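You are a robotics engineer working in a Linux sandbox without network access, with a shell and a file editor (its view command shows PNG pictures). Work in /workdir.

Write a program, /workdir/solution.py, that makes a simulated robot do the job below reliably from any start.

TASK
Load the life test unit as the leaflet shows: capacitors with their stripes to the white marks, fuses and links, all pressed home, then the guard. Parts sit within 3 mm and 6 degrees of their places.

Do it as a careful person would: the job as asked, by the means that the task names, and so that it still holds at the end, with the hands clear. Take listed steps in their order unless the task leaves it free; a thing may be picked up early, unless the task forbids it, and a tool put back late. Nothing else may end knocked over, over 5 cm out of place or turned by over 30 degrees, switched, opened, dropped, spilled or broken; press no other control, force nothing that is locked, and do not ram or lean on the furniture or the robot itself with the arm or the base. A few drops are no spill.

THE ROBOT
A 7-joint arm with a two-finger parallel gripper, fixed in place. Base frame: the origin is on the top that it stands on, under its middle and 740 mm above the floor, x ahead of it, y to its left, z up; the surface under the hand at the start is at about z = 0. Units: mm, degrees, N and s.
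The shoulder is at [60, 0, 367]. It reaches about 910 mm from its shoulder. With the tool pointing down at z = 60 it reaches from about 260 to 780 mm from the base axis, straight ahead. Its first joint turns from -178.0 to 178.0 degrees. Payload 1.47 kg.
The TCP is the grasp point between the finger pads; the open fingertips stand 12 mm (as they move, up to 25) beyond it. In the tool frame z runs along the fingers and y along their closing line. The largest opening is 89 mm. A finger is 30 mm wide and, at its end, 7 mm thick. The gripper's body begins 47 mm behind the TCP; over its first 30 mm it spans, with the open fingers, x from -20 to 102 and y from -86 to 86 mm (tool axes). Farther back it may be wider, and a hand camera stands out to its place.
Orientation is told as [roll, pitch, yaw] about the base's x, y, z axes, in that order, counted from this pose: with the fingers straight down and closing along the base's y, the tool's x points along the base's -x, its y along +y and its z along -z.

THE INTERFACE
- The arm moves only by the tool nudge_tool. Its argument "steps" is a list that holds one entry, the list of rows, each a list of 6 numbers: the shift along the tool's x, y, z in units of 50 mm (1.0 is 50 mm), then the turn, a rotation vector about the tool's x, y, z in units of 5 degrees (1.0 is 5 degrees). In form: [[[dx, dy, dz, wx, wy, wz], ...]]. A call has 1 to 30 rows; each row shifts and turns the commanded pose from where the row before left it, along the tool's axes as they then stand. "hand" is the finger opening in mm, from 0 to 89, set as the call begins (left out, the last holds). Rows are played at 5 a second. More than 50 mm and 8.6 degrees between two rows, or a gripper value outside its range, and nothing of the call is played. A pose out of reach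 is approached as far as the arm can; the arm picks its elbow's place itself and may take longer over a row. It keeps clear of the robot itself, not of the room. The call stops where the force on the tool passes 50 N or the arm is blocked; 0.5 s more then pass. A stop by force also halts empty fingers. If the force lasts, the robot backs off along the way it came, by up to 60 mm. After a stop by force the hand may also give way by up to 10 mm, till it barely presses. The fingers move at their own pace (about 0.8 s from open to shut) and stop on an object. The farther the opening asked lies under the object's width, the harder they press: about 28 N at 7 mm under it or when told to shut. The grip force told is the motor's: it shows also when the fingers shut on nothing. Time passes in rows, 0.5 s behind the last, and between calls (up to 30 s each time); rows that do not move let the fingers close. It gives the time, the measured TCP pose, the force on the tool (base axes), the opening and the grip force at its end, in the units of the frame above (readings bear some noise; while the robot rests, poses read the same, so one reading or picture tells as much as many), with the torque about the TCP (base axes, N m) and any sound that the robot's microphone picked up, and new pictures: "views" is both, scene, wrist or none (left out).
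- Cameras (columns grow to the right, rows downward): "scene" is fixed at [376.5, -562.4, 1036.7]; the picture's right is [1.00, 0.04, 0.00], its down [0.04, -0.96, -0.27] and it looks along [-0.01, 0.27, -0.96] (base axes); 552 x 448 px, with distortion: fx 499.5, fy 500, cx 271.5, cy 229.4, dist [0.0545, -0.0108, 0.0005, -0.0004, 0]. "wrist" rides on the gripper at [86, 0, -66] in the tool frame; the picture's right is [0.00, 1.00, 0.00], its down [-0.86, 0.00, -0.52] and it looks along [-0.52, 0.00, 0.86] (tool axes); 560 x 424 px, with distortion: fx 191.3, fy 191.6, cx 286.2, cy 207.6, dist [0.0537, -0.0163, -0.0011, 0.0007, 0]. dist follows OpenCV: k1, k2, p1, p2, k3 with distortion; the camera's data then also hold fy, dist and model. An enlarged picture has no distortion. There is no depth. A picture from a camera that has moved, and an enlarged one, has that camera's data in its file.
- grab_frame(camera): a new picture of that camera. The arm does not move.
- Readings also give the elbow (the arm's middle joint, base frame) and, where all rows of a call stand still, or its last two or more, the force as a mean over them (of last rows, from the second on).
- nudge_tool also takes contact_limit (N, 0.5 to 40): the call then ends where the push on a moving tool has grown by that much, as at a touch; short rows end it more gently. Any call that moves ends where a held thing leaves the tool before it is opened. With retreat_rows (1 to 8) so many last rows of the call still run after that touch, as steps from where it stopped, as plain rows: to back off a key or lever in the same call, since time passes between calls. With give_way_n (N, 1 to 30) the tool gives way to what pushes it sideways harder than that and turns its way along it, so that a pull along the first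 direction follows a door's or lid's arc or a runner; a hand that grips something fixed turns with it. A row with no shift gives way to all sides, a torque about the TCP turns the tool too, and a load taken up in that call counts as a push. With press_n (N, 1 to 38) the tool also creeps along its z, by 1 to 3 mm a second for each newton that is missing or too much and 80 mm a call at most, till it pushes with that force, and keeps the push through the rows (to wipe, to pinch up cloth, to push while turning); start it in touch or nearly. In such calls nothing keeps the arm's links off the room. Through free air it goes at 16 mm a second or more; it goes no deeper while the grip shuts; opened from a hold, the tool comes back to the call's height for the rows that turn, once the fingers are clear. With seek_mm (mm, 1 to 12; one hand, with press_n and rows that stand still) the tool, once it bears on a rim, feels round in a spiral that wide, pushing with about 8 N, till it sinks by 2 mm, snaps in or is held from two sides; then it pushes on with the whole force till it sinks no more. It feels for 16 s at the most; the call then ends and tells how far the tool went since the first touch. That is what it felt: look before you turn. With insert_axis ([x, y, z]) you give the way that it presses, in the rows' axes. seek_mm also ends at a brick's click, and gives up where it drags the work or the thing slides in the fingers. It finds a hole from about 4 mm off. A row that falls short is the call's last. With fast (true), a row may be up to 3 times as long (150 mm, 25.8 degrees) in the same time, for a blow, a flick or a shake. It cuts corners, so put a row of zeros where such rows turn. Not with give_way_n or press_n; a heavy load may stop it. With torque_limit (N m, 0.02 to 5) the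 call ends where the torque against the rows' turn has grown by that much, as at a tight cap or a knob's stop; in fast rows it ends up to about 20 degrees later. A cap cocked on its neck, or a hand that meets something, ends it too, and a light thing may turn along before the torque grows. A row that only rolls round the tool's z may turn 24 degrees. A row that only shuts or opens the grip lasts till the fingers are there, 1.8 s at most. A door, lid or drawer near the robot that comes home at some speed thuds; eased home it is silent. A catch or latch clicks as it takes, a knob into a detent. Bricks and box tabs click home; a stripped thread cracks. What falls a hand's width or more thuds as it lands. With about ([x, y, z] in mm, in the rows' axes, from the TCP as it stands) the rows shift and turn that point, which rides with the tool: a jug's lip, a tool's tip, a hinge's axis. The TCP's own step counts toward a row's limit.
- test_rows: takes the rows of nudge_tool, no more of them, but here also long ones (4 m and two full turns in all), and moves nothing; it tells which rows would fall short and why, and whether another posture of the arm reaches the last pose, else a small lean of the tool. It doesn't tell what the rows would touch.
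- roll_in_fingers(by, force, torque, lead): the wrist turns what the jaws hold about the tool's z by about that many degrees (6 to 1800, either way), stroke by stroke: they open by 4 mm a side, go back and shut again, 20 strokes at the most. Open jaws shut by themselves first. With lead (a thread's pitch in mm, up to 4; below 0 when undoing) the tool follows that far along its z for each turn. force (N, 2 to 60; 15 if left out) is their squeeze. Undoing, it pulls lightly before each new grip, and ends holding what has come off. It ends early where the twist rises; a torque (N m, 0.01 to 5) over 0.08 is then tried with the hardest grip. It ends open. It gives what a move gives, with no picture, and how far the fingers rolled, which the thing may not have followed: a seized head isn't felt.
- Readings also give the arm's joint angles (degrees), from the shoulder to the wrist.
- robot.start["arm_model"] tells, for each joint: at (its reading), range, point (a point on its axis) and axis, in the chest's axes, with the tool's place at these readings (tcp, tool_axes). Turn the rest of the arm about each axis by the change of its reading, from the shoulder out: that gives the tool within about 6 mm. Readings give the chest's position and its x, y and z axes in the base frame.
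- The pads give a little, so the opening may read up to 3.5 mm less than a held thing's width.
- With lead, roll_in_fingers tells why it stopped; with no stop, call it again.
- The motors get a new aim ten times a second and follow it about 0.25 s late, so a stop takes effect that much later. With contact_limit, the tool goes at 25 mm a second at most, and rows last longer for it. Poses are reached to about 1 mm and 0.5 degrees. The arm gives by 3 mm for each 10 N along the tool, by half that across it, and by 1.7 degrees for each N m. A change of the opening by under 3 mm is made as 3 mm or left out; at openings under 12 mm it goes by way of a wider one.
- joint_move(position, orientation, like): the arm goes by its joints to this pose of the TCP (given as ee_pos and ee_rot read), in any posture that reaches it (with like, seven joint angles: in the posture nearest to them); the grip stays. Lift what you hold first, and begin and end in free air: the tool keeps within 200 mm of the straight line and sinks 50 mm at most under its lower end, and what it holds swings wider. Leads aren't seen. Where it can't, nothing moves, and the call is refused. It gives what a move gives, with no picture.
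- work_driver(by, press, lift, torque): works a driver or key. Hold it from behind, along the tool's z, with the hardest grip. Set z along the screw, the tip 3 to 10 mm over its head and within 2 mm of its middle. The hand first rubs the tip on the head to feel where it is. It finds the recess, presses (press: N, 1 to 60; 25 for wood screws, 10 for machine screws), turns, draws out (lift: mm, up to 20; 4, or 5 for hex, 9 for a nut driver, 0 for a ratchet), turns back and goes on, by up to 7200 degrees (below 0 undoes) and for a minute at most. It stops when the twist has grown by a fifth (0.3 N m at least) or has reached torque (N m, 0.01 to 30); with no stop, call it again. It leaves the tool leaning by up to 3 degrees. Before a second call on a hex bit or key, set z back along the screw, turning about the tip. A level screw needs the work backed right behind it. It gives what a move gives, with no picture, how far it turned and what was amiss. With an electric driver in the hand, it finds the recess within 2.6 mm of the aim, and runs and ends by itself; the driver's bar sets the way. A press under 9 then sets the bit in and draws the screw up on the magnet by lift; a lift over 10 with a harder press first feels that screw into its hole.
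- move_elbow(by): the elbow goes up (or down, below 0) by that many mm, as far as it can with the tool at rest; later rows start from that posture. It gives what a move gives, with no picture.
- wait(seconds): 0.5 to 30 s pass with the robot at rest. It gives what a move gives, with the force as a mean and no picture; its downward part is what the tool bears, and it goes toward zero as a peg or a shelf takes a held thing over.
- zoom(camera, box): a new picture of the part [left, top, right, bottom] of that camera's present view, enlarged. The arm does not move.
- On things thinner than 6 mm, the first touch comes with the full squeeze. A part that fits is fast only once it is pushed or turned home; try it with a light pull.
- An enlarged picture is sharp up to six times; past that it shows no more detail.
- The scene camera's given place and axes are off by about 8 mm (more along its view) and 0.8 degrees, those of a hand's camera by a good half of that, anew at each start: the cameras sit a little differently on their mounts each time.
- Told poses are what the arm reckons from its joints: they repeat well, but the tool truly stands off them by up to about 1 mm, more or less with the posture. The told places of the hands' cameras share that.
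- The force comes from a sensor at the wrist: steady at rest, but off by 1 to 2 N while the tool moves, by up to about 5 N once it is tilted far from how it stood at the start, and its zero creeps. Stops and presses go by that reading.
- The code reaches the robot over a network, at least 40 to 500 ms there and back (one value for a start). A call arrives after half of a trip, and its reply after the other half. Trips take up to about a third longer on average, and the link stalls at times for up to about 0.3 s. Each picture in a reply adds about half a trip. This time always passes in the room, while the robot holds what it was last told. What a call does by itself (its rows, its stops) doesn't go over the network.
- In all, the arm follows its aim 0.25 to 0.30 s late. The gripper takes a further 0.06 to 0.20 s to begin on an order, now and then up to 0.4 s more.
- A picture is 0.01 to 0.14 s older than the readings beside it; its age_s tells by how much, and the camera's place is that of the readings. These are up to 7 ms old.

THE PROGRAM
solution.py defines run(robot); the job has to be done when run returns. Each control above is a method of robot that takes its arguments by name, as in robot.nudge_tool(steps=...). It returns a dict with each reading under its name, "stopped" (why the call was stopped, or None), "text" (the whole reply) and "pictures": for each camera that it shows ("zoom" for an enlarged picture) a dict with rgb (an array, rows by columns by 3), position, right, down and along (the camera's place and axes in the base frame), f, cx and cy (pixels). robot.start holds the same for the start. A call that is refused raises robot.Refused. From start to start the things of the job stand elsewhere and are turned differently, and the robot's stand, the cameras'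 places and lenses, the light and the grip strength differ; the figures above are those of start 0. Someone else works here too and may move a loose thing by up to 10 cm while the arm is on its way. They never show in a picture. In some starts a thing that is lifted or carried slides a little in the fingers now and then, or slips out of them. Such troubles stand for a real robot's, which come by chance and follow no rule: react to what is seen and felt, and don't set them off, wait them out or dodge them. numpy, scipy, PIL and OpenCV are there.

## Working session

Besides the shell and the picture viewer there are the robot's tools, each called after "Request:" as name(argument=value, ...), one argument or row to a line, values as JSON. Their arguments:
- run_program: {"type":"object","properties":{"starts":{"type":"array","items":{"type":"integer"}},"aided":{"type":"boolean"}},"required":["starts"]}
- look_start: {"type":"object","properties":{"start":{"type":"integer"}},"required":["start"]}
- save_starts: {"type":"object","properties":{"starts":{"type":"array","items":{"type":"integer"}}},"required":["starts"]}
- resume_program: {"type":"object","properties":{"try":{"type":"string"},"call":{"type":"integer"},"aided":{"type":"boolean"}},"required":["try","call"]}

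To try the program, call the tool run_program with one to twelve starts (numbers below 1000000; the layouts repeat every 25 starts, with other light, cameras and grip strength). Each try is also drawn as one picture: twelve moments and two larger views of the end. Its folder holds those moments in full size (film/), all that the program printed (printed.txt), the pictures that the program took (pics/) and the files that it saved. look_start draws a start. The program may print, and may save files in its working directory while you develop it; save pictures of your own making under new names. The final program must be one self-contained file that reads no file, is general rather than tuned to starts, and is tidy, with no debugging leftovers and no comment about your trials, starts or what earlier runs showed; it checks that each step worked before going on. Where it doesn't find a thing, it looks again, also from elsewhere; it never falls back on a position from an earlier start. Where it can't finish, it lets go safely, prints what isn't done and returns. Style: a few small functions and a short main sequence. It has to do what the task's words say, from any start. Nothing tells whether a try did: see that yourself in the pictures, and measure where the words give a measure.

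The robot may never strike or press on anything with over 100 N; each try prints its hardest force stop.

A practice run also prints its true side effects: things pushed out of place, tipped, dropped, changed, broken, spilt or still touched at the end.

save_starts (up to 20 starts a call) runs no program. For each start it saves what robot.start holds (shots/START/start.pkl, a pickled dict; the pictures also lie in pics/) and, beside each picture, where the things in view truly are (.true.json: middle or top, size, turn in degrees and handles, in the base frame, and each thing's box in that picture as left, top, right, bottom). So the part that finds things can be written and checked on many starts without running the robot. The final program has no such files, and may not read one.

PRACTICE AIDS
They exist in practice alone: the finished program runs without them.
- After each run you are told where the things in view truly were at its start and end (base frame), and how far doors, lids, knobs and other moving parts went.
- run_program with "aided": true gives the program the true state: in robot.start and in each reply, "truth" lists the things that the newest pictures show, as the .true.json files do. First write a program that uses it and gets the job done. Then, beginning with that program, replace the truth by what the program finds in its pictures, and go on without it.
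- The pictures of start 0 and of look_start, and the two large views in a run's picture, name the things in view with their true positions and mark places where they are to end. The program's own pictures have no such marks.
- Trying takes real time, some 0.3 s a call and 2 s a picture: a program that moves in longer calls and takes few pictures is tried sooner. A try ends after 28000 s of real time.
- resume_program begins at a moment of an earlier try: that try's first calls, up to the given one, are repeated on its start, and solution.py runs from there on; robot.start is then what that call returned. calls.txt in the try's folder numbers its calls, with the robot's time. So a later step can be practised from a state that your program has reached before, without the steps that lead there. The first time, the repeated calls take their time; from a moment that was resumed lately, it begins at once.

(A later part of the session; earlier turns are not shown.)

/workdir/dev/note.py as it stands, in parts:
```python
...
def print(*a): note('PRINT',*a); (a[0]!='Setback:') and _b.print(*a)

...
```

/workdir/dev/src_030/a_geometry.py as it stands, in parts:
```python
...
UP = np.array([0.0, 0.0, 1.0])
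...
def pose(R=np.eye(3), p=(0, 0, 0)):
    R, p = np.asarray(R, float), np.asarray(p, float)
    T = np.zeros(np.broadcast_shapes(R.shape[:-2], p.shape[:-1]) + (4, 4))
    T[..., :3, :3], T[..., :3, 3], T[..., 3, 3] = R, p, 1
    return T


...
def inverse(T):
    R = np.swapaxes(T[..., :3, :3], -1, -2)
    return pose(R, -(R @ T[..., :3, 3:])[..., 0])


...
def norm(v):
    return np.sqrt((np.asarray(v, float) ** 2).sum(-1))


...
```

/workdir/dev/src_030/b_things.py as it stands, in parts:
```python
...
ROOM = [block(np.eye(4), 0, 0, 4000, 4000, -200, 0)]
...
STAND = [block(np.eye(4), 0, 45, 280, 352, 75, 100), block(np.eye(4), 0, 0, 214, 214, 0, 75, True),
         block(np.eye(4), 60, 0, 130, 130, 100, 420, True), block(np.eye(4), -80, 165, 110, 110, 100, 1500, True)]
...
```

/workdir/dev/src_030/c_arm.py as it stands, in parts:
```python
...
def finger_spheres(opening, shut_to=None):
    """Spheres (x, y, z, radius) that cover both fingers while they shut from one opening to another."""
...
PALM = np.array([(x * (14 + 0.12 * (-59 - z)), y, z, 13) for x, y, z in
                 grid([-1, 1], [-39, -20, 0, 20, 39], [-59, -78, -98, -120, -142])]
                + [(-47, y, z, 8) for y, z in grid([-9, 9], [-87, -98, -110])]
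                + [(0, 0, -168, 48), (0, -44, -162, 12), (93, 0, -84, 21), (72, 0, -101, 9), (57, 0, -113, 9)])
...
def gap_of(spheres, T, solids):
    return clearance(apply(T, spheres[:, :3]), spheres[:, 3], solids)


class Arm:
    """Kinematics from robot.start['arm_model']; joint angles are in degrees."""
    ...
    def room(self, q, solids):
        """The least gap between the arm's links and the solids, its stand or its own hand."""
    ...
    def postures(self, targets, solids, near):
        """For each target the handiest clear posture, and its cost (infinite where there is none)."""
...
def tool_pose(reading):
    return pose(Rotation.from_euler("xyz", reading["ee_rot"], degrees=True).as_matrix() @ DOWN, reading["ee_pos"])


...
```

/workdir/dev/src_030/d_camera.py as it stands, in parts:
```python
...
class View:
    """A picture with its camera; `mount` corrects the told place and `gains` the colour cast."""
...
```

```bash
cd /workdir; awk '{t=substr($1,2)+0} t>=2330 && t<2640' runs/030_start14/log.txt | grep -v "PRINT" | cut -c1-230 | sed 's/  */ /g' | head -70; grep "home\|touch" runs/030_start14/log.txt | cut -c1-250 | sed 's/  */ /g'
```

```text
t2331 c1214 cpu244 peck 3.50 [ 0.2 -0.47 2.47] True [ 0.8 -0.9 -1.9 -0.03 -0.12 -0.01]
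t2333 c1215 cpu244 sink [ 0.2 -0.47 2.47] True [0.7, -1.8, -0.8]
t2342 c1220 cpu244 [140] before press
t2347 c1222 cpu244 touch [0.45 0.05 8.58] [0.4, -0.8, -0.2]
t2350 c1224 cpu244 push [-0.6 -0.1 -2.2] [-0.9 -0.6 -0.8] [ 0.6 -0.6 2.4] None
t2351 c1225 cpu244 push [-1.2 -0.3 -4.4] [-1. -0.3 -1.7] [ 0.9 -0.5 3.6] None
t2353 c1226 cpu244 push [-1.4 -0.3 -6.6] [-0.7 -0.6 -2.3] [ 0.9 -0.5 5.5] None
t2354 c1227 cpu244 push [-1.7 -0.3 -8.8] [-0.4 -0.2 -3.3] [ 0.5 -1.3 7.7] None
t2356 c1228 cpu244 push [ -2.2 -0.6 -11. ] [-0.7 -0.3 -5.6] [ 0.8 -0.8 8.7] None
t2358 c1229 cpu244 push [ -2.4 -0.7 -13.2] [-0.5 -0.6 -7.5] [ 0.4 -0.7 8.9] snap
t2359 c1230 cpu244 push [ -2.4 -0.7 -15.4] [-0.4 -0.3 -8.2] [-0.9 -1.5 11.6] None
t2361 c1231 cpu244 push [ -3.4 -1.1 -17.6] [-0.5 -0.3 -8.2] [-2.2 -1.7 16. ] None
t2366 c1235 cpu244 [141] home link at [597.4 116.7 52.3] z[-0.02 0. 1. ] sup 1.0 col 1.0 mar 0 True 0.38 [-0.1 -0.1 0.1 -1. -0. 0.3] | err [-0.5 -0.3 -0.7] tilt 0 yaw -96/85
t2366 c1235 cpu244 ===== cover call 1235
t2378 c1242 cpu246 [142] measure guard at [281.7 -13.4 75.2] z[ 0.1 -0. -1. ] sup [1. 0.91] col [1. 0.96] mar 56 | err [-0.7 -0.4 51.5] tilt 0 yaw 180/180
t2386 c1246 cpu247 find_unit 0.61 0.52 0.00
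t2394 c1250 cpu248 [143] hover guard at [282.3 -13.5 75.1] z[-0.01 -0. 1. ] sup 0.94 col 0.94 mar 0 0.59 0.82 | err [ 2.6 -0.5 2.6] tilt 0 yaw 180/180
t2399 c1252 cpu248 down False [0.14 0.4 0.43] [0.4, -0.8, 0.3] 
t2401 c1253 cpu248 grip 14.10 13 27.60 [0.2, -0.8, 0.1]
t2407 c1257 cpu249 [144] held guard at [282. -14.1 118.6] z[-0.01 -0. 1. ] sup 0.95 col 0.77 mar 0 [-0.5 0.3 -1.1 -0. 0.3 -0.1] | err [ 2.1 -1.1 1.1] tilt 0 yaw 180/180
t2413 c1261 cpu249 [145] held guard at [482.7 101.4 165. ] z[0. 0. 1.] sup 0.86 col 0.9 mar 0 [-1.2 0.1 -0.8 -0.1 -0. -0.4] | err [0.6 2.3 1.5] tilt 0 yaw -96/-96
t2419 c1264 cpu249 settle [ 0.14 0.39 0.18 0.09 -0.14 -0.12]
t2424 c1266 cpu249 peck 1.50 [0.36 0.37 9.62] True [ 0.2 -0.1 0. 0.04 0.03 -0.02]
t2427 c1267 cpu249 peck 3.50 [0.3 0.57 4.42] False [ 0.5 -0.2 -0.2 0.09 0.01 0.03]
t2430 c1269 cpu249 lower [-0.5 0.3 3.5 0.1 0.1 0.1] [ 2.6 -0.7 2.1 0.16 0.03 0.23] 3.90
t2432 c1270 cpu249 lower [-0.5 0.2 3.5 0.1 0.1 0.2] [ 0.5 -0.8 7.4 -0.1 0.14 -0.08] 9.20
t2433 c1271 cpu249 lower [-0.4 0.1 3.5 0.2 0.1 0.2] [ 2.6 -0.9 5.6 0.48 0.06 0.1 ] 7.40
t2435 c1272 cpu249 lower [-0.4 0.1 3.5 0.2 0.1 0.2] [-1.5 -2. 9.8 0.44 0.07 0.24] 11.60
t2437 c1273 cpu249 lower [-0.5 -0. 3.6 0.2 0.1 0.2] [4.3 0.3 4.8 0.06 0.07 0.07] 6.60
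t2438 c1274 cpu249 lower [-0.4 0.2 3.5 0.2 0.1 0.2] [-0.9 -0.2 9.9 0.03 0.26 -0.03] 11.70
t2440 c1275 cpu249 lower [-0.4 0.1 3.5 0.2 0.1 0.2] [ 1.8 -0.9 7.6 0.4 0.12 0.09] 9.40
t2441 c1276 cpu249 lower [-0.4 0.1 3.5 0.2 0.1 0.2] [ 0.7 -1. 9.7 0.11 0.22 0.07] 11.50
t2443 c1277 cpu249 lower [-0.4 0.1 3.5 0.2 0.1 0.2] [ 2. 1. 5.2 -0.13 -0.13 0.04] 7.00
t2444 c1278 cpu249 lower [-0.4 0.2 3.5 0.2 0.1 0.2] [-2.8 -2. 10.6 0.15 0.03 0.05] 12.40
t2446 c1279 cpu249 lower [-0.4 0. 3.5 0.2 0.1 0.2] [4.3 0.2 4.8 0.08 0.08 0.08] 6.60
t2448 c1280 cpu249 lower [-0.4 0.2 3.4 0.2 0.1 0.2] [-2.6 -2.1 10.4 0.17 0.07 0.06] 12.20
t2449 c1281 cpu249 lower [-0.5 0.2 3.4 0.2 0.1 0.2] [ 1.5 -0.7 7.5 0.02 -0.13 0.12] 9.30
t2451 c1282 cpu249 lower [-0.5 0.1 3.4 0.2 0.1 0.2] [ 1.7 -0.8 7.1 0.18 -0.08 0.08] 8.90
t2452 c1283 cpu249 lower [-0.5 0.1 3.4 0.2 0.1 0.2] [-0.9 0.1 8.5 0.08 -0.07 -0.01] 10.30
t2454 c1284 cpu249 lower [-0.5 0.1 3.4 0.2 0.1 0.2] [ 2.8 -0.2 6.1 0.02 0.22 -0.04] 7.90
t2454 c1284 cpu249 SETBACK the guard does not go down between its tabs
t2472 c1289 cpu249 sink [0.34 0.62 7.97] True [0.3, -0.4, -1.8]
t2480 c1294 cpu250 find_unit 0.55 0.23 0.00
t2527 c1319 cpu257 [146] measure guard at [281.3 -13.1 72.5] z[-0.03 0.01 1. ] sup [0.89 0.97] col [0.98 0.98] mar 4 | err [ 0.1 -0.3 0. ] tilt 0 yaw 179/179
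t2527 c1319 cpu257 stock []
t2540 c1326 cpu259 [147] measure guard at [281.8 -13.4 71.7] z[-0. -0.06 -1. ] sup [1. 0.84] col [0.99 0.99] mar 91 | err [-0.1 1. 48.2] tilt 0 yaw 179/179
t2545 c1329 cpu260 find_unit 0.52 0.69 0.00
t2556 c1334 cpu261 [148] hover guard at [281.7 -11.9 71.8] z[0. 0. 1.] sup 0.92 col 0.97 mar 0 1.53 0.16 | err [-0.3 1. -0.7] tilt 0 yaw 179/179
t2562 c1336 cpu261 down False [-0.12 -0.11 0.21] [0.3, -0.4, 0.0] 
t2564 c1337 cpu261 grip 14.10 13 27.70 [0.1, -0.6, 0.1]
t2565 c1338 cpu261 pull 12.79 -1.10 14.10
t2566 c1339 cpu261 pull 11.39 1.60 14.10
t2568 c1340 cpu261 pull 9.89 1.60 14.10
t2570 c1341 cpu261 pull 8.59 1.80 14.10
t2571 c1342 cpu261 pull 7.09 1.80 14.10
t2573 c1343 cpu261 pull 5.59 1.90 14.10
t2574 c1344 cpu261 pull 4.39 1.90 14.10
t2576 c1345 cpu261 pull 2.59 1.90 14.10
t2578 c1346 cpu261 pull 0.79 1.80 14.10
t2581 c1349 cpu262 [149] held guard at [281.9 -12.2 115.8] z[ 0. -0. 1.] sup 0.89 col 0.95 mar 0 [ 0. -0.9 -0.1 -0. -0.1 -0.1] | err [-0.2 0.8 -0.7] tilt 0 yaw 179/179
t2586 c1352 cpu262 refused joint_move was refused: it found no way there; nothing moved [-15. 8. 20. 137. 94. -8. -40.] [ 8. 5. -0. 138. 25. 36. -97.] [ 545.6 -63.1 212. -143.7 72.4 -46.6] [ 481.3 93.9 187.9 -
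t2586 c1353 cpu262 refused joint_move was refused: it found no way there; nothing moved [-15. 8. 20. 137. 94. -8. -40.] [ -4. 6. 10. 138. 60. 14. -68.] [ 545.6 -63.1 212. -143.7 72.4 -46.6] [ 563.1 46.1 215.4 -
t2594 c1358 cpu262 [150] held guard at [483.1 99.7 165.9] z[ 0. -0. 1.] sup 0.87 col 0.93 mar 0 [-0. -0.4 -0.2 0.2 0. -0.2] | err [1.1 1.8 3.4] tilt 0 yaw 84/84
t2600 c1361 cpu262 settle [ 0.25 -0.18 0.35 -0.04 0.36 -0.07]
t2605 c1363 cpu262 peck 1.50 [ 0.38 0.39 10.56] True [0.1 0. 0.3 0.02 0.01 0.01]
t2607 c1364 cpu262 peck 3.50 [0.51 1.04 7.82] True [-0.2 2.5 1.2 0.19 -0.02 0.05]
t2610 c1366 cpu262 lower [ 1.1 0.1 7.1 -0.1 0. 0.3] [ 0.9 2.7 -0.7 0.3 0.05 0.07] 1.30
t2611 c1367 cpu262 lower [ 1.1 0.5 4.6 -0.1 0. 0.3] [ 1.1 2.6 -0.8 0.27 0.06 0.07] 1.20
t2613 c1368 cpu262 lower [ 0.6 -0. 3.9 -0.1 -0.3 0.1] [0.7 1.7 3.1 0.26 0.16 0.12] 5.10
t2614 c1369 cpu262 lower [ 0.5 0.1 3.9 -0.3 -0.3 0.1] [1.1 3.1 5.4 0.51 0.04 0.26] 7.40
t368 c188 cpu61 touch [0.35 0.08 7.45] [0.2, -0.1, 0.8]
t388 c202 cpu62 [024] home blue capacitor at [451.1 45.1 55.5] z[-0.01 0. 1. ] sup 0.84 col 0.74 mar 0 True 0.35 [ 0.5 -0.1 0. -0.4 0. 0.9] | err [ 0.1 1.1 -0.5] tilt 1 yaw 84/85
t526 c271 cpu72 touch [-0.1 0.08 4.81] [-0.6, -0.1, 0.5]
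t545 c284 cpu73 [034] home brown capacitor at [456.8 101.3 51.5] z[ 0.01 -0.01 1. ] sup 0.79 col 0.75 mar 0 True -0.09 [-0. 0.2 0.1 0.6 -0.3 -0.1] | err [-0.2 -0.7 -0.5] tilt 0 yaw 84/84
t683 c356 cpu83 touch [ 0.38 -0.08 6.67] [0.3, 0.2, 0.2]
t707 c372 cpu84 [044] home blue capacitor at [463.1 158.9 55.5] z[-0.03 -0. 1. ] sup 0.87 col 0.75 mar 0 True 0.27 [-0.1 -0.3 0.1 -1.6 -0.3 -0.2] | err [ 0.2 -0.1 -0.5] tilt 0 yaw 84/84
t902 c472 cpu104 touch [-0.12 0.14 4. ] [0.1, 0.0, 0.5]
t917 c483 cpu105 [059] home brown capacitor at [501.5 40.1 51.5] z[0. 0.01 1. ] sup 0.87 col 0.69 mar 0 True 0.30 [ 0.9 -0.6 0.1 0.1 0.4 -0.1] | err [-0.5 1.1 -0.5] tilt 0 yaw 84/84
t1132 c593 cpu130 touch [0.03 0.19 5.96] [0.4, 0.0, 0.5]
t1152 c607 cpu130 [072] home blue capacitor at [506.8 97.8 55.4] z[0. 0. 1.] sup 0.85 col 0.73 mar 0 True 0.06 [ 0.8 -0.2 0.1 0.1 0. 0.6] | err [-0.3 0.8 -0.6] tilt 0 yaw 84/85
t1330 c697 cpu144 touch [-0.04 0.01 6.72] [1.1, -0.2, 1.4]
t1354 c713 cpu144 [086] home brown capacitor at [512.8 155.8 51.3] z[-0.01 0.01 1. ] sup 0.89 col 0.66 mar 0 True 0.22 [ 1.2 -0.3 0. -0.5 0.3 -0. ] | err [-0.1 0.7 -0.7] tilt 0 yaw 84/84
t1635 c842 cpu190 touch [ 0.62 -0.07 6.86] [0.1, -0.8, 0.6]
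t1656 c856 cpu190 [101] home yellow fuse at [554.5 33.6 51.8] z[0. 0. 1.] sup 0.81 col 1.0 mar 0 True 0.36 [-0.1 0.4 0. 0.1 0.2 0.7] | err [-0.5 -0.5 -0.8] tilt 0 yaw -96/85
t1779 c919 cpu197 touch [ 0.4 -0.44 8.22] [-0.3, -0.8, 0.8]
t1800 c933 cpu197 [111] home red fuse at [560.7 92.6 51.7] z[0.02 0. 1. ] sup 0.78 col 0.98 mar 0 True 0.22 [ 0.8 -0.2 0. 1. 0.2 0.1] | err [-0.4 0.6 -0.9] tilt 0 yaw 84/84
t2119 c1098 cpu236 touch [0.66 0.12 7.28] [0.1, -0.2, 0.7]
t2142 c1113 cpu236 [125] home orange fuse at [566.1 149. 51.7] z[-0.01 -0. 1. ] sup 0.74 col 0.98 mar 0 True 0.38 [-0.5 0.2 0. -0.6 -0.2 0.1] | err [-0.9 0. -0.9] tilt 0 yaw -96/84
t2207 c1147 cpu238 touch [0.89 0.06 6.62] [0.2, -0.4, 0.7]
t2227 c1160 cpu238 [131] home link at [591.7 59.1 52.4] z[-0.02 0. 1. ] sup 1.0 col 1.0 mar 0 True 0.12 [-0.1 -0.1 0.1 -1. -0.1 0.4] | err [-0.2 0. -0.6] tilt 0 yaw -96/85
t2347 c1222 cpu244 touch [0.45 0.05 8.58] [0.4, -0.8, -0.2]
t2366 c1235 cpu244 [141] home link at [597.4 116.7 52.3] z[-0.02 0. 1. ] sup 1.0 col 1.0 mar 0 True 0.38 [-0.1 -0.1 0.1 -1. -0. 0.3] | err [-0.5 -0.3 -0.7] tilt 0 yaw -96/85
```

```bash
cd /workdir; cat runs/030_start*/log.txt runs/026_start*/log.txt | grep -c refused; python3 - <<'E'
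import re,glob,pickle,numpy as np
np.set_printoptions(precision=0,suppress=True,linewidth=200)
s=pickle.load(open('runs/030_start15/start.pkl','rb')); print(s['arm_model']['range'])
for f in sorted(glob.glob('runs/030_start*/log.txt')):
    last=-9
    for l in open(f):
        if 'refused joint' in l:
            c=int(l.split()[1][1:]); v=[np.array(x.split(),float) for x in re.findall(r'\[([-\d. e]+)\]',l)]
            if c-last>3: print(f[9:17],c,l.split('refused:')[1][:22],v[0],v[1],v[2][:3],v[3][:3])
            last=c
E
head -c 1500 runs/030_start15/calls.txt
```

```text
265
[[-175.0, 175.0], [-116.0, 118.0], [-175.0, 175.0], [-3.0, 181.0], [-175.0, 175.0], [-95.0, 178.0], [-175.0, 175.0]]
start0/l 212  it found no way there [-74.  20.  62. 135. 151. -39. -81.] [-54.  18.  31. 134.  75.  -3.   3.] [ 335. -110.  163.] [ 506. -268.  175.]
start0/l 340  it found no way there [ -54.   32.    8.  135. -143.  -51.   16.] [ -23.   15.    5.  147. -101.    1.   -6.] [304. -27. 149.] [434. -49.  96.]
start0/l 378  it found no way there [-80.  28.  72. 135. 140. -44.  22.] [-61.  12.  36. 140.  70.  -2. -10.] [ 341. -113.  165.] [ 481. -262.  189.]
start0/l 543  it found no way there [-81.  27.  73. 136. 140. -43. -80.] [-61.  21.  36. 127.  70.   1.  -8.] [ 335. -113.  164.] [ 547. -280.  195.]
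start10/ 212  it found no way there [ 112.   16.  -97.  156. -157.  -44.  162.] [ 19.  12.   0. 138. -32.  26. -87.] [178.  67. 167.] [486. 125. 142.]
start10/ 315  it found no way there [ 70.  16.   0. 152. -70.  47. -17.] [ 86.  47. -49. 119.  21.  75. 147.] [266. 225.  88.] [325. 169.  90.]
start10/ 395  it found no way there [ 16.  15.  10. 144. -78.  -2. -17.] [ -33.   28.   14.  139. -129.  -62.   17.] [403. 271. 127.] [318. 132. 229.]
start10/ 432  it found no way there [  89.   24.  -70.  136. -144.  -41. -112.] [ 50.  14. -35. 142. -72.  -7. -58.] [314. 155. 165.] [491. 196. 162.]
start10/ 476  it found no way there [  0.  14.  -2. 154.   4.  57.   0.] [ -93.   30.   98.  143.   10.   66. -125.] [210.   5.  91.] [328. 140. 239.]
start10/ 762  it found no way there [ -34.   79.    9.   62. -116.  -61.   46.] [-13.  46.  11.  94. -77.  -1.   1.] [647. -49.  83.] [768.  41. 164.]
start10/ 907  it found no way there [  11.   38.  -25.   95. -142.  -54. -106.] [   9.   31.   -6.  100.  -60.   13. -124.] [536.  32. 177.] [763.  48. 265.]
start10/ 1160  it found no way there [ 40.  40.   1. 128.  50. -44. -12.] [-13.  13. -12. 114.  38.  74.  48.] [585. 225. 147.] [518. -65. 267.]
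start11/ 261  it found no way there [  37.   27.  -74.  137. -139.  -42.  -22.] [  1.  17. -37. 140. -69.  -7.  39.] [ 334. -115.  163.] [ 488. -218.  154.]
start11/ 387  it found no way there [ -67.   17.    8.  142. -154.  -65.   35.] [-60.   6.   4. 150. -49.  -5.  34.] [229. -49. 231.] [ 368. -329.  174.]
start11/ 427  it found no way there [  41.   30.  -79.  138. -136.  -45.  153.] [  3.  27. -40. 128. -68.  -4.  51.] [ 332. -113.  168.] [ 530. -285.  159.]
start11/ 478  it found no way there [ -56.   46.   45.  145.  -64.   87. -164.] [-13.  -1.   9. 151. -34.  50. -34.] [ 196. -132.   62.] [344. -99. 154.]
start11/ 513  it found no way there [  23.   30.  -58.  139. -130.  -34.  -35.] [ -9.  14. -29. 141. -65.   3. -45.] [ 334. -112.  104.] [ 456. -259.  154.]
start11/ 566  it found no way there [ 49. -31. -37. 143.  29.  26. -64.] [ 41.   3. -27. 131.  87. -23. -45.] [512. 135. 422.] [601. -40. 348.]
start11/ 605  it found no way there [  41.   33.  -80.  138. -133.  -46.  152.] [ -0.  24. -40. 136. -66.  -7. 122.] [ 333. -113.  164.] [ 483. -276.  141.]
start11/ 720  it found no way there [  38.   27.  -74.  137. -139.  -43.  -22.] [ -1.  25. -37. 129. -70.  -3. -39.] [ 335. -112.  164.] [ 520. -295.  163.]
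start11/ 1050  it found no way there [-131.   48.   38.  129.   15.   64. -148.] [-66.  12.   0. 113.  23.  65.  58.] [ 204. -257.   82.] [ 328. -406.  270.]
start13/ 213  it found no way there [ 44.  33. -10. 134. 139. -51. -18.] [-21. -17.  15. 156.  86.  36.  -2.] [330. -26. 150.] [468.  29. 258.]
start13/ 250  it found no way there [-76.  20.  64. 135. 151. -39.  98.] [-55.  18.  32. 133.  76.  -3.  46.] [ 334. -111.  165.] [ 505. -268.  176.]
start13/ 300  it found no way there [-109.   28.   56.  148.   -3.   75. -155.] [ -4.  15.  -4. 144. -28.  46. -20.] [194. -61. 146.] [ 343. -104.   93.]
start13/ 380  it found no way there [ 24.  43. -56. 139.  15.  58. 136.] [ -2.  19.  -3. 128. -20.  75. -16.] [ 211. -216.   89.] [ 352. -103.  156.]
start13/ 415  it found no way there [  16.   26.  -49.  138. -139.  -31.   84.] [-41.   6.   0. 145.   0.  29.  18.] [ 332. -112.  104.] [ 357. -254.  142.]
start13/ 486  it found no way there [-82.  13. -10. 158.  66.  50.  11.] [ -77.   45.   50.  120.  -21.   77. -149.] [ 168. -232.   88.] [ 346. -123.  102.]
start13/ 569  it found no way there [  13.   40.   27.  140.  -36.   72. -166.] [-10. -15.   5. 129. -18.  90. -37.] [197.  60.  50.] [ 346. -102.  350.]
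start13/ 606  it found no way there [-82.  27.  74. 136. 140. -43. 102.] [-62.  21.  37. 128.  70.   1.  -7.] [ 335. -112.  164.] [ 546. -280.  194.]
start13/ 654  it found no way there [ -84.   52.    4.   95.   48.   74. -148.] [-73.  32.  -5. 119.  47.  73.  23.] [ 302. -443.   73.] [ 278. -334.  118.]
start13/ 784  it found no way there [ 34.   8. -25. 143.  86. -48. -35.] [-63.  31.  -0. 109.  35.  55.  47.] [ 490. -165.  322.] [ 371. -406.  135.]
start14/ 299  it found no way there [ -38.    1.   10.  152. -126.  -74.   25.] [ -4.   6.   5. 142. -62.  -4.  14.] [283. 117. 326.] [550.  91. 219.]
start14/ 337  it found no way there [-31.  31.  78. 137. 135. -46. -70.] [ -5.  22.  39. 136.  68.  -7. -22.] [315. 158. 166.] [507. 228. 148.]
start14/ 415  it found no way there [  23.   19.    5.  141. -104.   -2.   -4.] [ -12.   35.    5.  127. -139.  -56.   20.] [374. 266. 101.] [322. 136. 155.]
start14/ 451  it found no way there [  87.   23.  -67.  135. -146.  -41. -107.] [  46.   18.  -34.  135.  -73.   -5. -100.] [313. 154. 164.] [538. 176. 168.]
start14/ 526  it found no way there [ 13.  17.  10. 140. -79.  -7. -11.] [ -30.   30.   16.  133. -134.  -65.   21.] [430. 281. 142.] [318. 138. 235.]
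start14/ 1352  it found no way there [-15.   8.  20. 137.  94.  -8. -40.] [  8.   5.  -0. 138.  25.  36. -97.] [546. -63. 212.] [481.  94. 188.]
start14/ 1383  it found no way there [   7.   11.    2.  139.   30.   29. -102.] [ 49.   0. -43. 135. 100. -18. -45.] [478.  93. 140.] [554. -94. 306.]
start14/ 1537  it found no way there [-114.   32.  112.  150.  -28.   71. -157.] [ 12. -14. -12. 117.  20.  75. -89.] [305. -13. 200.] [480.  77. 429.]
start15/ 160  it found no way there [  76.   30.  -58.  139. -131.  -34. -127.] [ 42.  22. -29. 130. -65.   5. -92.] [315. 151. 104.] [572. 151. 156.]
start15/ 211  it found no way there [ 16.  23.  11. 137. -92.   7.  -2.] [ -24.   32.   14.  133. -137.  -49.   23.] [431. 254.  93.] [321. 136. 155.]
start15/ 249  it found no way there [ -31.   31.   77.  137.  135.  -46. -160.] [ -14.   21.   39.  131.   67.   -1. -104.] [315. 155. 164.] [571. 177. 180.]
start15/ 322  it found no way there [ 66.  18.   3. 149. -69.  49. -18.] [ 80.  45. -48. 118.  24.  80. 153.] [282. 234.  88.] [328. 166. 101.]
start15/ 402  it found no way there [  25.   59.   80.  126.  -60.  124. -171.] [ 20.   9.   3. 136.  11.  64.  13.] [173. 269. 202.] [331. 156. 161.]
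start15/ 437  it found no way there [  4.  23.  35. 135. 152. -28. -65.] [ 14.  14.  11. 134.  77.   6.  44.] [314. 155. 104.] [540. 176. 175.]
start15/ 628  it found no way there [ 11.  -2. -26. 115. 102. -18. 108.] [ 31.   2. -18. 135.  69.   5.  73.] [ 573. -290.  490.] [597.  72. 290.]
start15/ 790  it found no way there [-27.  27.  72. 136. 141. -43.  20.] [-17.  19.  41. 137.  68.  -7. -64.] [316. 158. 165.] [545. 144. 168.]
start15/ 830  it found no way there [   1.   -6.    3.  130.    0.   55. -138.] [-108.   22.   84.  167.  140.    9.    9.] [485.  25. 286.] [301. -13.  91.]
start15/ 860  it found no way there [ 20.  20.  -0. 101. -12.  42. 125.] [-138.   35.  112.  167.  151.  -10.   -3.] [661. 188. 299.] [292. -14. 150.]
start15/ 900  it found no way there [-41.  38.  42. 112.  62.  44.  34.] [-108.   22.   84.  167.  140.    9.    9.] [640. 127. 219.] [301. -13.  91.]
start15/ 939  it found no way there [-42.  40.  41. 112.  65.  42.  30.] [-111.   26.   82.  167.  145.    7.   -1.] [645. 102. 200.] [292. -14.  90.]
start17/ 170  it found no way there [-24.  24.  67. 134. 145. -41. -78.] [ -3.  15.  34. 140.  73.  -6.  -0.] [319. 157. 165.] [510. 176. 164.]
start17/ 224  it found no way there [ 73.   6.  -1. 155. -91.  43.  -6.] [ 87.  48. -49. 118.  21.  76. 146.] [272. 295. 137.] [329. 175.  91.]
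start17/ 265  it found no way there [-13.  18.  53. 134. 156. -38. -77.] [  1.  16.  27. 134.  78.  -3. -23.] [316. 156. 163.] [548. 174. 182.]
start17/ 347  it found no way there [-10.  16.  48. 134. 160. -37.  96.] [  2.  19.  24. 127.  80.  -0.  48.] [314. 157. 164.] [582. 187. 191.]
start17/ 397  it found no way there [ -84.   27.    6.  154. -135.  -45.   22.] [-18.  15.   8. 145. -83.  17.  -3.] [247. -55. 150.] [460. -61. 100.]
start17/ 435  it found no way there [-30.  28.  75. 136. 138. -44. 104.] [ -9.  11.  37. 141.  69.  -2.  43.] [317. 154. 164.] [514. 170. 183.]
start17/ 711  it found no way there [ -1.  46.  20.  93. -42.  27.  46.] [-41.  29.  52. 112.  64. -21.  29.] [721. 180. 136.] [724. -52. 326.]
start17/ 770  it found no way there [  -4.   47.   23.   92.  -47.   28. -131.] [  46.   33.  -45.  108. -109.  -29.   12.] [720. 181. 136.] [608. 188. 209.]
start17/ 832  it found no way there [ 55.  21. -11. 118. 120. -26. -82.] [ 15.  24.  -8. 123.  85.  21. -30.] [527. 228. 228.] [612.  80. 150.]
start17/ 925  it found no way there [ 54.  20. -10. 122. 110. -25. -72.] [-28.  33.   2. 117.  49.  68.  28.] [527. 229. 226.] [491. -42. 117.]
start17/ 1004  it found no way there [ 49.  20.  -5. 120. 115. -26. -78.] [ 13.  30.  -4. 113.  83.  23. -23.] [526. 226. 226.] [662. 130. 163.]
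start17/ 1085  it found no way there [   6.   34.   -2.  112. -127.  -38.   63.] [-12.  32.  -3. 114. -40.  23.  45.] [486. 204. 147.] [ 621. -174.  128.]
start18/ 207  it found no way there [ 48.  10.  -2. 157. -96.  29. -53.] [ -52.   12.   20.  134. -138.  -80.   29.] [324. 193.  89.] [316.  42. 335.]
start18/ 293  it found no way there [-69.  20.  49. 154.  12.  59. -64.] [-139.   38.  103.  161.   21.   58. -127.] [230.  43. 117.] [314.  48. 235.]
start18/ 411  it found no way there [ -32.   31.   78.  137.  136.  -45. -160.] [ -10.   13.   39.  142.   68.   -3. -119.] [315. 153. 165.] [510. 175. 176.]
start18/ 482  it found no way there [ 59.  10.   4. 155. -65.  35. -26.] [ -32.   28.   15.  137. -130.  -63.   19.] [256. 230.  88.] [318. 139. 236.]
start18/ 565  it found no way there [  5.  10.  13. 150. 169. -42. 129.] [  7.   2.   6. 152.  76.   4.  29.] [202.  10. 151.] [466.  30. 161.]
start18/ 595  it found no way there [-28.  17.  -2. 150.  51.  53.  13.] [-112.   38.  110.  156.   10.   52. -112.] [325. -22.  89.] [321. 137. 235.]
start18/ 704  it found no way there [ 50.  23. -10. 115. 120. -24. -85.] [ 13.  25.  -7. 121.  85.  22. -32.] [553. 223. 228.] [623.  70. 153.]
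start18/ 752  it found no way there [-23.  63.  23.  89. -41. -10.   4.] [  2.  26.   6. 107. -68.  45. 113.] [790.  29.  89.] [681. -30. 230.]
start18/ 835  it found no way there [ 71.  34.  -9. 139.  67. -40. -38.] [-20.  16.   1. 110.  37.  72.  53.] [443. 290. 137.] [549. -32. 269.]
start18/ 928  it found no way there [ 50.  21.  -3. 140.  63. -40. -20.] [ 11.  17.   0. 134.  50.  11.  10.] [524. 224. 226.] [561.  78. 152.]
start18/ 1033  it found no way there [ 53.  19.  -9. 123. 111. -25. -73.] [ 12.  29.  -4. 115.  78.  24. -21.] [526. 223. 228.] [649. 109. 156.]
start3/l 132  it found no way there [ 85.  41. -12. 140. 100. -36.  -1.] [ 55.  27. -30. 120.  88.  -8. -13.] [359. 203.  88.] [633. 146. 224.]
start3/l 213  it found no way there [ -43.   30.   56.  154.  -12.   54. -148.] [ 58.   4.   4. 152. -50.  59. -27.] [189. 111.  88.] [302. 172. 156.]
start3/l 250  it found no way there [-27.  25.  72. 136. 143. -42.  98.] [ -5.  20.  36. 135.  71.  -5.  27.] [310. 158. 164.] [532. 200. 162.]
start3/l 392  it found no way there [ 85.  32. -11. 122. -17.  82. 165.] [ 47.  16.  -5. 139. -18.  52. -18.] [213. 231. 125.] [319. 170. 104.]
start3/l 428  it found no way there [-29.  28.  74. 136. 139. -43.  17.] [ -7.  25.  37. 129.  69.  -4. -59.] [315. 156. 164.] [561. 218. 162.]
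start3/l 678  it found no way there [  -4.   49.   47.  114.  -25.   80. -151.] [ 59.  -0.   3. 155. -54.  57. -29.] [300. 229.  88.] [303. 168. 162.]
start3/l 788  it found no way there [-37.  14.  -4. 156.  43.  53.   9.] [ -81.   37.   79.  151.    3.   46. -121.] [268. -48.  89.] [326. 138. 155.]
start3/l 828  it found no way there [-31.  31.  77. 137. 135. -46. -70.] [-11.  23.  39. 129.  67.  -1. -61.] [314. 155. 164.] [569. 211. 180.]
start3/l 939  it found no way there [ 58.  12.  -6. 135. 103. -29. -59.] [-25.  18.  -6. 129.  47.  74.  28.] [464. 226. 228.] [432. -43. 179.]
start3/l 996  it found no way there [  -9.   65.  -10.   68. -116.  -44.   78.] [-15.  45.  -8.  93. -33.  16.  55.] [700.  23.  87.] [ 716. -266.  147.]
start3/l 1061  it found no way there [ -60.   52.   27.  108.   28.   66. -146.] [-22.  33.  -3. 106.  49.  77.  38.] [480. -96.  71.] [548. -40. 178.]
start5/l 127  it found no way there [ 20.  11.  -0. 144. -93.  -3.  -3.] [ -25.   15.   -5.  138. -138.  -64.   24.] [424. 227. 146.] [316.  48. 242.]
start5/l 205  it found no way there [-13.  14. -15. 157.  44.  54.   6.] [ -69.   34.   65.  135.   -8.   71. -141.] [258.   2.  86.] [331.  55. 158.]
start5/l 375  it found no way there [  45.   29.   -2.  150.  114.  -33. -155.] [ 84.  61. -14. 108. 148. -62. -20.] [331.  -3.  92.] [303. 178.  91.]
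start5/l 411  it found no way there [ -7.  15.  45. 134. 162. -37. 100.] [  2.  10.  23. 140.  81.  -4.  63.] [313. 158. 163.] [526. 121. 185.]
start5/l 504  it found no way there [ 19.  40.  36. 114. 142. -38.  80.] [ 50.  18.  -3. 133.  69.  -4.  77.] [340. 272.  83.] [475. 319. 168.]
start5/l 537  it found no way there [ 74.  35.  -3. 130. 126. -35. 153.] [ 75.  60.  -6. 107. 143. -67. -15.] [317. 233.  88.] [309. 171.  95.]
start5/l 822  it found no way there [ -9.  16.  48. 133. 161. -37.  98.] [ -0.  19.  24. 128.  80.  -1.  46.] [315. 158. 164.] [586. 156. 191.]
start5/l 872  it found no way there [ -16.   58.   51.   84.  -20.   89. -138.] [-24.  18.  -6. 130.  47.  73.  28.] [493. 220. 147.] [432. -41. 178.]
start5/l 946  it found no way there [ 28.  29.  -2. 123.   2.  28. 114.] [ -79.   30.  103.  134.   18.   82. -123.] [505. 215.  84.] [272. 222. 325.]
start5/l 1061  it found no way there [ -9.  41.   2. 108. 104.  26.  45.] [ -22.   35.    2.  110.   47.   64. -143.] [672. -41.  86.] [547. -36. 124.]
start5/l 1195  it found no way there [ 54.  17.  -7. 124. 116. -27. -77.] [ 10.  20.  -3. 123.  80.  24. -23.] [496. 227. 227.] [621. 102. 191.]
start6/l 203  it found no way there [   1.   41.   10.  115. -146.  -58.   28.] [ 19.  29.   5. 115. -75.  17.  11.] [312. 210. 148.] [609. 245. 158.]
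start6/l 464  it found no way there [-17.   4.   4. 164.  86.  32.  49.] [ 52. -26. -29. 113. 110. -27.  -5.] [330.   7.  89.] [576. -12. 632.]
start6/l 507  it found no way there [-10.  17.  48. 133. 160. -38.  98.] [ -0.  15.  24. 134.  80.  -4.  76.] [315. 156. 164.] [556. 135. 184.]
start6/l 766  it found no way there [ 25.  36.  24. 124. -99.  77. 154.] [  2.  11.  15. 129. -32.  52. -51.] [528. 232. 141.] [491.  55. 189.]
start6/l 848  it found no way there [ 78.  44. -11. 120. 116. -52. -22.] [ 33.  30.  -9. 115.  77.  10.  15.] [405. 234. 145.] [624. 213. 152.]
start6/l 990  it found no way there [ 45.  28.   0. 132.  72. -26. -31.] [-26.  15.  -8. 120.  43.  84.  36.] [526. 226. 146.] [462. -74. 256.]
start6/l 1071  it found no way there [ 61.  22.  -2. 120. 129. -50. -51.] [ 19.  31.  -4. 113.  89.  12. -11.] [410. 229. 226.] [655. 136. 152.]
start8/l 90  it found no way there [ 42.   4.  -0. 143. -18.  30. -69.] [   0.   23.    7.  130. -122.  -23.  -45.] [383. 265. 171.] [438. 197. 136.]
start8/l 392  it found no way there [ -82.    7.  114.  156. -158.    3.  -33.] [ -94.   48.   74.  159.   11.   37. -125.] [305. 218. 148.] [319. 138. 155.]
start8/l 538  it found no way there [-28.  26.  72. 136. 142. -42. -76.] [-10.  20.  36. 128.  71.   1. -64.] [316. 154. 164.] [579. 202. 196.]
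start8/l 701  it found no way there [ -55.   79.   46.   66.   -4.   93. -145.] [-28.  25.   1. 118.  47.  74.  34.] [ 547. -102.   75.] [491. -42. 180.]
1 1.0 s nudge_tool
2 1.1 s grab_frame
3 9.0 s joint_move
4 10.1 s wait
5 10.2 s zoom
6 11.9 s joint_move
7 13.1 s wait
8 13.2 s zoom
9 17.0 s joint_move
10 18.1 s wait
11 18.2 s zoom
12 19.9 s joint_move
13 21.0 s wait
14 21.1 s zoom
15 22.8 s joint_move
16 23.9 s wait
17 24.0 s zoom
18 28.8 s joint_move
19 29.9 s wait
20 30.0 s zoom
21 31.4 s joint_move
22 32.5 s wait
23 32.6 s zoom
24 34.2 s joint_move
25 35.3 s wait
26 35.4 s zoom
27 36.8 s joint_move
28 37.9 s wait
29 38.0 s zoom
30 39.9 s joint_move
31 41.0 s wait
32 41.1 s zoom
33 43.6 s joint_move
34 44.7 s wait
35 44.8 s zoom
36 52.3 s joint_move
37 53.4 s wait
38 53.5 s zoom
39 56.2 s joint_move
40 57.3 s wait
41 57.4 s zoom
42 62.2 s joint_move
43 63.3 s wait
44 63.4 s zoom
45 67.3 s joint_move
46 68.5 s wait
47 68.5 s zoom
48 72.8 s joint_move
49 73.9 s wait
50 74.0 s zoom
51 78.9 s joint_move
52 80.0 s wait
53 80.1 s zoom
54 83.2 s joint_move
55 84.3 s wait
56 84.4 s zoom
57 88.1 s joint_move
58 89.2 s wait
59 89.3 s zoom
60 94.1 s joint_move
61 95.2 s wait
62 95.3 s zoom
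63 98.0 s joint_move
64 99.1 s wait
65 99.2 s zoom
66 106.7 s joint_move
67 107.8 s wait
68 107.9 s zoom
69 110.0 s joint_move
70 111.1 s wait
71 111.2 s zoom
72 115.4 s joint_move
73 116.5 s wait
74 116.6 s zoom
75 119.3 s joint_move
76 120.4 s wait
77 120.5 s zoom
78 124.9 s joint_move
79 126.0 s wait
80 126.1 s zoom
81 128.2 s joint_move
82 129.3 s wait
83 129.4 s zoom
84 134.0 s joint_move
85 135.1 s wait
86 135.2 s zoom
87 138.5 s joint_move
```

```bash
cd /workdir; cat dev/lib.py | head -30; ls runs/030_start15/pics | sed -n 1,4p; sed -n '468,485p' runs/030_start15/calls.txt; ls runs/030_start15/pics | wc -l; grep -h "down False" runs/030_start*/log.txt runs/026_start*/log.txt | python3 -c "
import sys,re,numpy as np
for l in sys.stdin:
    v=np.array(re.findall(r'\[([-\d. e]+)\]',l)[0].split(),float)
    if np.linalg.norm(v)>1.8: print(l.strip()[:100])"; grep -h "down True" runs/030_start*/log.txt | cut -c1-220
```

```text
import glob,pickle,json,time,os
for _f in sorted(glob.glob('/workdir/src/[a-y]_*.py')): exec(compile(open(_f).read(),_f,'exec'))
np.set_printoptions(precision=2,suppress=True,linewidth=170)
def wr(n,im): cv2.imwrite('/workdir/dev/'+n,np.ascontiguousarray(np.clip(im,0,255).astype('u1')[:,:,::-1]))
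def start_of(s): return pickle.load(open(f'/workdir/shots/{s}/start.pkl','rb'))
def truth_of(s):
    return [t for t in json.load(open(f'/workdir/shots/{s}/pics/000_scene.true.json'))['things']]
def tile(ims,cols):
    ims=list(ims)
    while len(ims)%cols: ims.append(ims[0]*0)
    return np.vstack([np.hstack(ims[i:i+cols]) for i in range(0,len(ims),cols)])
def unpack(d,mount=np.eye(4),gains=1.0):
    R=d['told'][:3,:3]
    return View(dict(rgb=d['rgb'],right=R[:,0],down=R[:,1],along=R[:,2],position=d['told'][:3,3],f=d['f'],cx=d['centre'][0],cy=d['centre'][1]),mount,gains)
def data(s):
    f=sorted(glob.glob(f'/workdir/runs/*_start{s}/data.pkl'))[-1]
    return pickle.load(open(f,'rb'))
ORDER=[GUARD,BLUE,BROWN,BLUE,BROWN,BLUE,BROWN,YELLOW,RED,ORANGE,LINK,LINK]
def overlay(view,kind,T,size=240,span=62,text=''):
    e=Evidence(view,kind,T[:3,3]); _,_,px,run=e.outline(T[None]); c=view.project(T[:3,3]); k=size/(span*e.scale)
    M=np.array([[k,0,size/2-k*c[0]],[0,k,size/2-k*c[1]]]); im=cv2.warpAffine(np.clip(view.rgb,0,255).astype('u1'),M,(size,size),flags=cv2.INTER_AREA)
    for p,r in zip(px,run):
        a,b=((p+s*r-c)*k+size/2 for s in (-.25,.25)); cv2.line(im,tuple(np.round(a*16).astype(int)),tuple(np.round(b*16).astype(int)),(0,255,0),1,cv2.LINE_AA,4)
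    cv2.putText(im,text,(2,12),0,.42,(255,0,255),1,cv2.LINE_AA); return im
def centre_of(kind,T): return apply(T,[(0,0,-kind.pin_length/2 if kind is not GUARD else -24.5)])[0]
def scatter(sets,xr,yr,size=(900,640),step=(.2,.2)):
    im=np.full((size[1],size[0],3),255,'u1'); X=lambda x:((np.asarray(x)-xr[0])/(xr[1]-xr[0])*size[0]).astype(int); Y=lambda y:((yr[1]-np.asarray(y))/(yr[1]-yr[0])*size[1]).astype(int)
    for x in np.arange(np.ceil(xr[0]/step[0]),xr[1]/step[0])*step[0]: cv2.line(im,(int(X(x)),0),(int(X(x)),size[1]),(220,)*3); cv2.putText(im,f'{x:.1f}',(int(X(x)),size[1]-3),0,.4,(0,0,0))
    for y in np.arange(np.ceil(yr[0]/step[1]),yr[1]/step[1])*step[1]: cv2.line(im,(0,int(Y(y))),(size[0],int(Y(y))),(220,)*3); cv2.putText(im,f'{y:.1f}',(0,int(Y(y))),0,.4,(0,0,0))
    for x,y,c in sets:
000_scene.json
000_scene.png
000_wrist.json
000_wrist.png
468 739.0 s joint_move
469 740.1 s wait
470 740.2 s zoom
471 742.3 s nudge_tool
472 744.2 s nudge_tool
473 745.2 s nudge_tool
474 747.6 s nudge_tool
475 749.0 s joint_move
476 750.6 s joint_move
477 752.2 s joint_move
478 754.7 s joint_move
479 755.8 s wait
480 755.9 s zoom
481 757.9 s joint_move
482 759.0 s wait
483 759.1 s zoom
484 761.7 s joint_move
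485 762.8 s wait
390
t744 c481 cpu104  down False [ 4.94 -2.79 10.13] [0.1, -0.4, -0.4]
t800 c516 cpu115  down False [ 6.28 -2.9  11.93] [0.2, -0.4, -0.3]
t858 c551 cpu127  down False [ 6.3  -3.07 11.93] [0.0, -0.6, -0.5]
t916 c586 cpu140  down False [ 5.54 -1.99  9.43] [0.3, -0.6, -0.2]
t1070 c673 cpu151  down False [ 1.55 -1.51  3.07] [-0.1, -1.0, 1.7]
t864 c557 cpu141  down True [-0.33  0.55 -0.31] [0.9, 1.3, 0.5] PROBE F[-1.9 -0.2 -6.4] r[ 3. 25. -2.] up[-0.49 -0.26 -0.83] q[  31.   24.  -42.  162. -152.   24.   -2.]
t352 c216 cpu66  down True [0.32 0.26 0.34] [-0.3, -0.1, 1.1] PROBE F[-3.8  0.3 -4.8] r[ -4. -19.   2.] up[-0.68  0.26 -0.69] q[  75.   31.   -1.  144. -104.   44.   14.]
t1284 c873 cpu204  down True [ 0.97 -0.38  5.59] [0.6, -0.6, -0.1] PROBE F[ 0.2 -0.1 -2.3] r[-12. -31.   1.] up[-0.11 -0.   -0.99] q[  24.   80.    2.   38.   -9.   60. -107.]
t928 c588 cpu136  down True [0.2  0.1  0.77] [-1.1, 0.6, 0.7] PROBE F[-1.5  1.3 -3.2] r[ -0. -21.  -8.] up[-0.71  0.   -0.71] q[-23.  24.  26. 159. 129.  37. -10.]
```

```bash
cd /workdir; export OMP_NUM_THREADS=1 OPENBLAS_NUM_THREADS=1; ls runs/030_start15/pics | sed -n '200,204p'; cat runs/030_start15/pics/$(ls runs/030_start15/pics | grep zoom.json | sed -n 50p); echo; grep -h MOVE runs/030_start*/log.txt | python3 -c "
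import sys,re,numpy as np
R={}
for l in sys.stdin:
    t=l.split(']')[1].split(); k=(l.split('MOVE')[1].split()[1:3],)
    fam='cap' if 'capacitor' in l else 'flat'
    goal=np.array(re.findall(r'\[([-\d. e]+)\]',l)[1].split(),float)
    kind='direct' if t[0]=='True' else 'pinch' if t[1]=='False' else 'ring' if fam=='cap' and abs(goal[3])+abs(goal[4])<1 else 'clear'
    R.setdefault((fam,kind),[]).append(float(t[2]))
for k,v in R.items(): print(k,len(v),np.percentile(v,[0,25,50,75,90,100]).round(1))
"; sed -n '/t1040 /,/t1072 /p' runs/030_start5/log.txt | head -0; grep -B4 "t1070 c673 cpu151  down" runs/030_start5/log.txt | cut -c1-200
```

```text
553_zoom.png
557_zoom.json
557_zoom.png
564_zoom.json
564_zoom.png
{"position": [248.5, 311.4, 72.8], "right": [0.8072, 0.5903, -0.0004], "down": [0.1373, -0.1871, 0.9727], "along": [0.5742, -0.7852, -0.232], "f": 654.7, "cx": 286.8, "cy": 336.3, "age_s": 0.035}
('cap', 'direct') 73 [0.8 1.2 1.4 1.8 1.9 6.6]
('cap', 'ring') 79 [ 3.1  3.7  4.4  7.7 10.3 19.2]
('flat', 'direct') 61 [ 1.1  4.6  6.4  7.   8.1 13.4]
('flat', 'clear') 34 [ 1.9  5.5  6.9  8.   9.6 11. ]
('cap', 'clear') 21 [ 1.1  2.   3.7  7.5  9.6 10.6]
('flat', 'pinch') 14 [ 5.8  9.2 10.1 10.7 12.3 13.5]
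('cap', 'pinch') 1 [7.2 7.2 7.2 7.2 7.2 7.2]
t1055 c665 cpu149 [078] home blue capacitor at [490.4  71.3  55.3] z[ 0. -0.  1.] sup 0.89 col 0.74 mar 0 True 0.27 [ 0.4  0.1 -0.   0.3  0.1 -0.3] | err [ 0.4  0.3 -0.7] tilt 0 yaw 0/-1
t1055 c665 cpu149  ===== 5 call 665
t1055 c665 cpu150  MOVE socket5 brown capacitor [196.11  34.77  24.25] False True 5.97 33.30 30.00 0.50 [265.8 225.   23.8 -34.4 -83.4 -12.1] 25 35
t1066 c671 cpu151 [079] hover brown capacitor at [195.5  32.7  24.2] z[-0.94  0.33  0.01] sup 0.84 col 0.96 mar 0 2.11 0.91 | err [ 0.3 -0.3 -0.8] tilt 90 yaw -109/-91
t1070 c673 cpu151  down False [ 1.55 -1.51  3.07] [-0.1, -1.0, 1.7] 
```

```bash
cd /workdir; export OMP_NUM_THREADS=1 OPENBLAS_NUM_THREADS=1; cat > dev/q1.py <<'E'
exec(open('dev/lib.py').read())
import re
def hover_tool(run,call):
    st=pickle.load(open(f'runs/{run}/start.pkl','rb')); lens=View(st['pictures']['wrist']); on=inverse(tool_pose(st))@lens.told
    return st,on
for run,times,shorts in (('030_start15',[740,796,854,912,968],[[4.94,-2.79,10.13],[6.28,-2.9,11.93],[6.3,-3.07,11.93],[5.54,-1.99,9.43],[0,0,0]]),('030_start5',[1066],[[1.55,-1.51,3.07]])):
    st,on=hover_tool(run,0); arm=Arm(st)
    calls=[l.split() for l in open(f'runs/{run}/calls.txt')]
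    for t,s in zip(times,shorts):
        n=min((c for c in calls if c[3]=='zoom'),key=lambda c:abs(float(c[1])-t))[0]
        fs=[f for f in glob.glob(f'runs/{run}/pics/*_zoom.json') if abs(int(os.path.basename(f)[:-10])-int(n))<=1]
        j=json.load(open(fs[0])); told=pose(Rotation.from_matrix(np.c_[j['right'],j['down'],j['along']]).as_matrix(),j['position']); T=told@inverse(on)
        way=-T[:3,2] if norm(s) else UP; 
        if norm(s): way=np.array(s)/norm(s)
        way=-T[:3,2]
        E=pose(p=-way*(45-norm(s)))@T
        q,c=arm.postures(E[None],ROOM,np.array(st['joint angles']))
        w=40 if '15' in run else 35
        g=[gap_of(sp,E,[so])[()].round(1) for sp in (finger_spheres(w),PALM) for so in STAND[:2]]
        print(run,t,E[:3,3].round(),E[:3,2].round(2),E[:3,0].round(2),'gaps fing/palm x plat/col',np.array(g),q.round(),arm.room(q,ROOM).round(1))
E
python3 dev/q1.py
```

```text
030_start15 740 [411.  98. 210.] [ 0.17 -0.3  -0.94] [ 0.86 -0.43  0.29] gaps fing/palm x plat/col [40. 40. 40. 40.] [[ 22.  -9.   2. 150. -30.  42.  76.]] [40.]
030_start15 796 [495.  82. 106.] [ 0.  0. -1.] [ 0.77 -0.63  0.  ] gaps fing/palm x plat/col [40. 40. 40. 40.] [[ 11.  19.   0. 135.   0.  26.  50.]] [40.]
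030_start15 854 [318. -11. 272.] [-0.16  0.2  -0.97] [ 0.88  0.47 -0.05] gaps fing/palm x plat/col [40. 40. 40. 40.] [[ -6. -30.  -5. 153.   8.  69. -41.]] [40.]
030_start15 912 [469.  64. 180.] [-0.    0.01 -1.  ] [ 0.01 -1.   -0.01] gaps fing/palm x plat/col [40. 40. 40. 40.] [[  8.   4.   0. 140.   1.  37.  97.]] [40.]
030_start15 968 [468.  63. 169.] [ 0.    0.01 -1.  ] [ 0.01 -1.   -0.01] gaps fing/palm x plat/col [40. 40. 40. 40.] [[  8.   5.   0. 140.   1.  34.  97.]] [40.]Traceback (most recent call last):
  File "/workdir/dev/q1.py", line 12, in <module>
    j=json.load(open(fs[0])); told=pose(Rotation.from_matrix(np.c_[j['right'],j['down'],j['along']]).as_matrix(),j['position']); T=told@inverse(on)
                     ~~^^^
IndexError: list index out of range
```

```bash
cd /workdir; export OMP_NUM_THREADS=1 OPENBLAS_NUM_THREADS=1; cat > dev/q1.py <<'E'
exec(open('dev/lib.py').read())
for run,P,shorts,w in (('030_start15',(156,-5,26),[11.6,13.8,13.8,11.1,0],40),('030_start5',(195.5,33,24),[3.7,0,0,0,0],35)):
    st=pickle.load(open(f'runs/{run}/start.pkl','rb')); on=inverse(tool_pose(st))@View(st['pictures']['wrist']).told; arm=Arm(st); k=0
    for f in sorted(glob.glob(f'runs/{run}/pics/*_zoom.json'),key=lambda f:int(os.path.basename(f)[:-10])):
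        j=json.load(open(f)); T=pose(Rotation.from_matrix(np.c_[j['right'],j['down'],j['along']]).as_matrix(),j['position'])@inverse(on)
        if norm(T[:3,3]-P)>70 or k>4: continue
        way=-T[:3,2]; E=pose(p=-way*(45-shorts[k]))@T; k+=1
        q,c=arm.postures(E[None],ROOM,np.array(st['joint angles']))
        g=[gap_of(sp,E,[so])[()].round(1) for sp in (finger_spheres(w),PALM) for so in STAND[:2]]
        print(f[-14:],E[:3,3].round(),E[:3,2].round(2),E[:3,0].round(2),'gaps fing/palm x plat/col',np.array(g),q.round(),arm.room(q,ROOM).round(1))
E
python3 dev/q1.py
```

```text
/728_zoom.json [205.  24.  49.] [-0.4   0.38 -0.83] [-0.86  0.17  0.48] gaps fing/palm x plat/col [40. 40. 40. 40.] [[ -24.   41.    3.  139. -161.  -33.  -25.]] [40.]
/766_zoom.json [186.  36.  52.] [-0.47  0.16 -0.87] [ 0.82 -0.29 -0.5 ] gaps fing/palm x plat/col [28.  40.  37.8 40. ] [[ 69.  21. -53. 167.  53.  42. -20.]] [40.]
```

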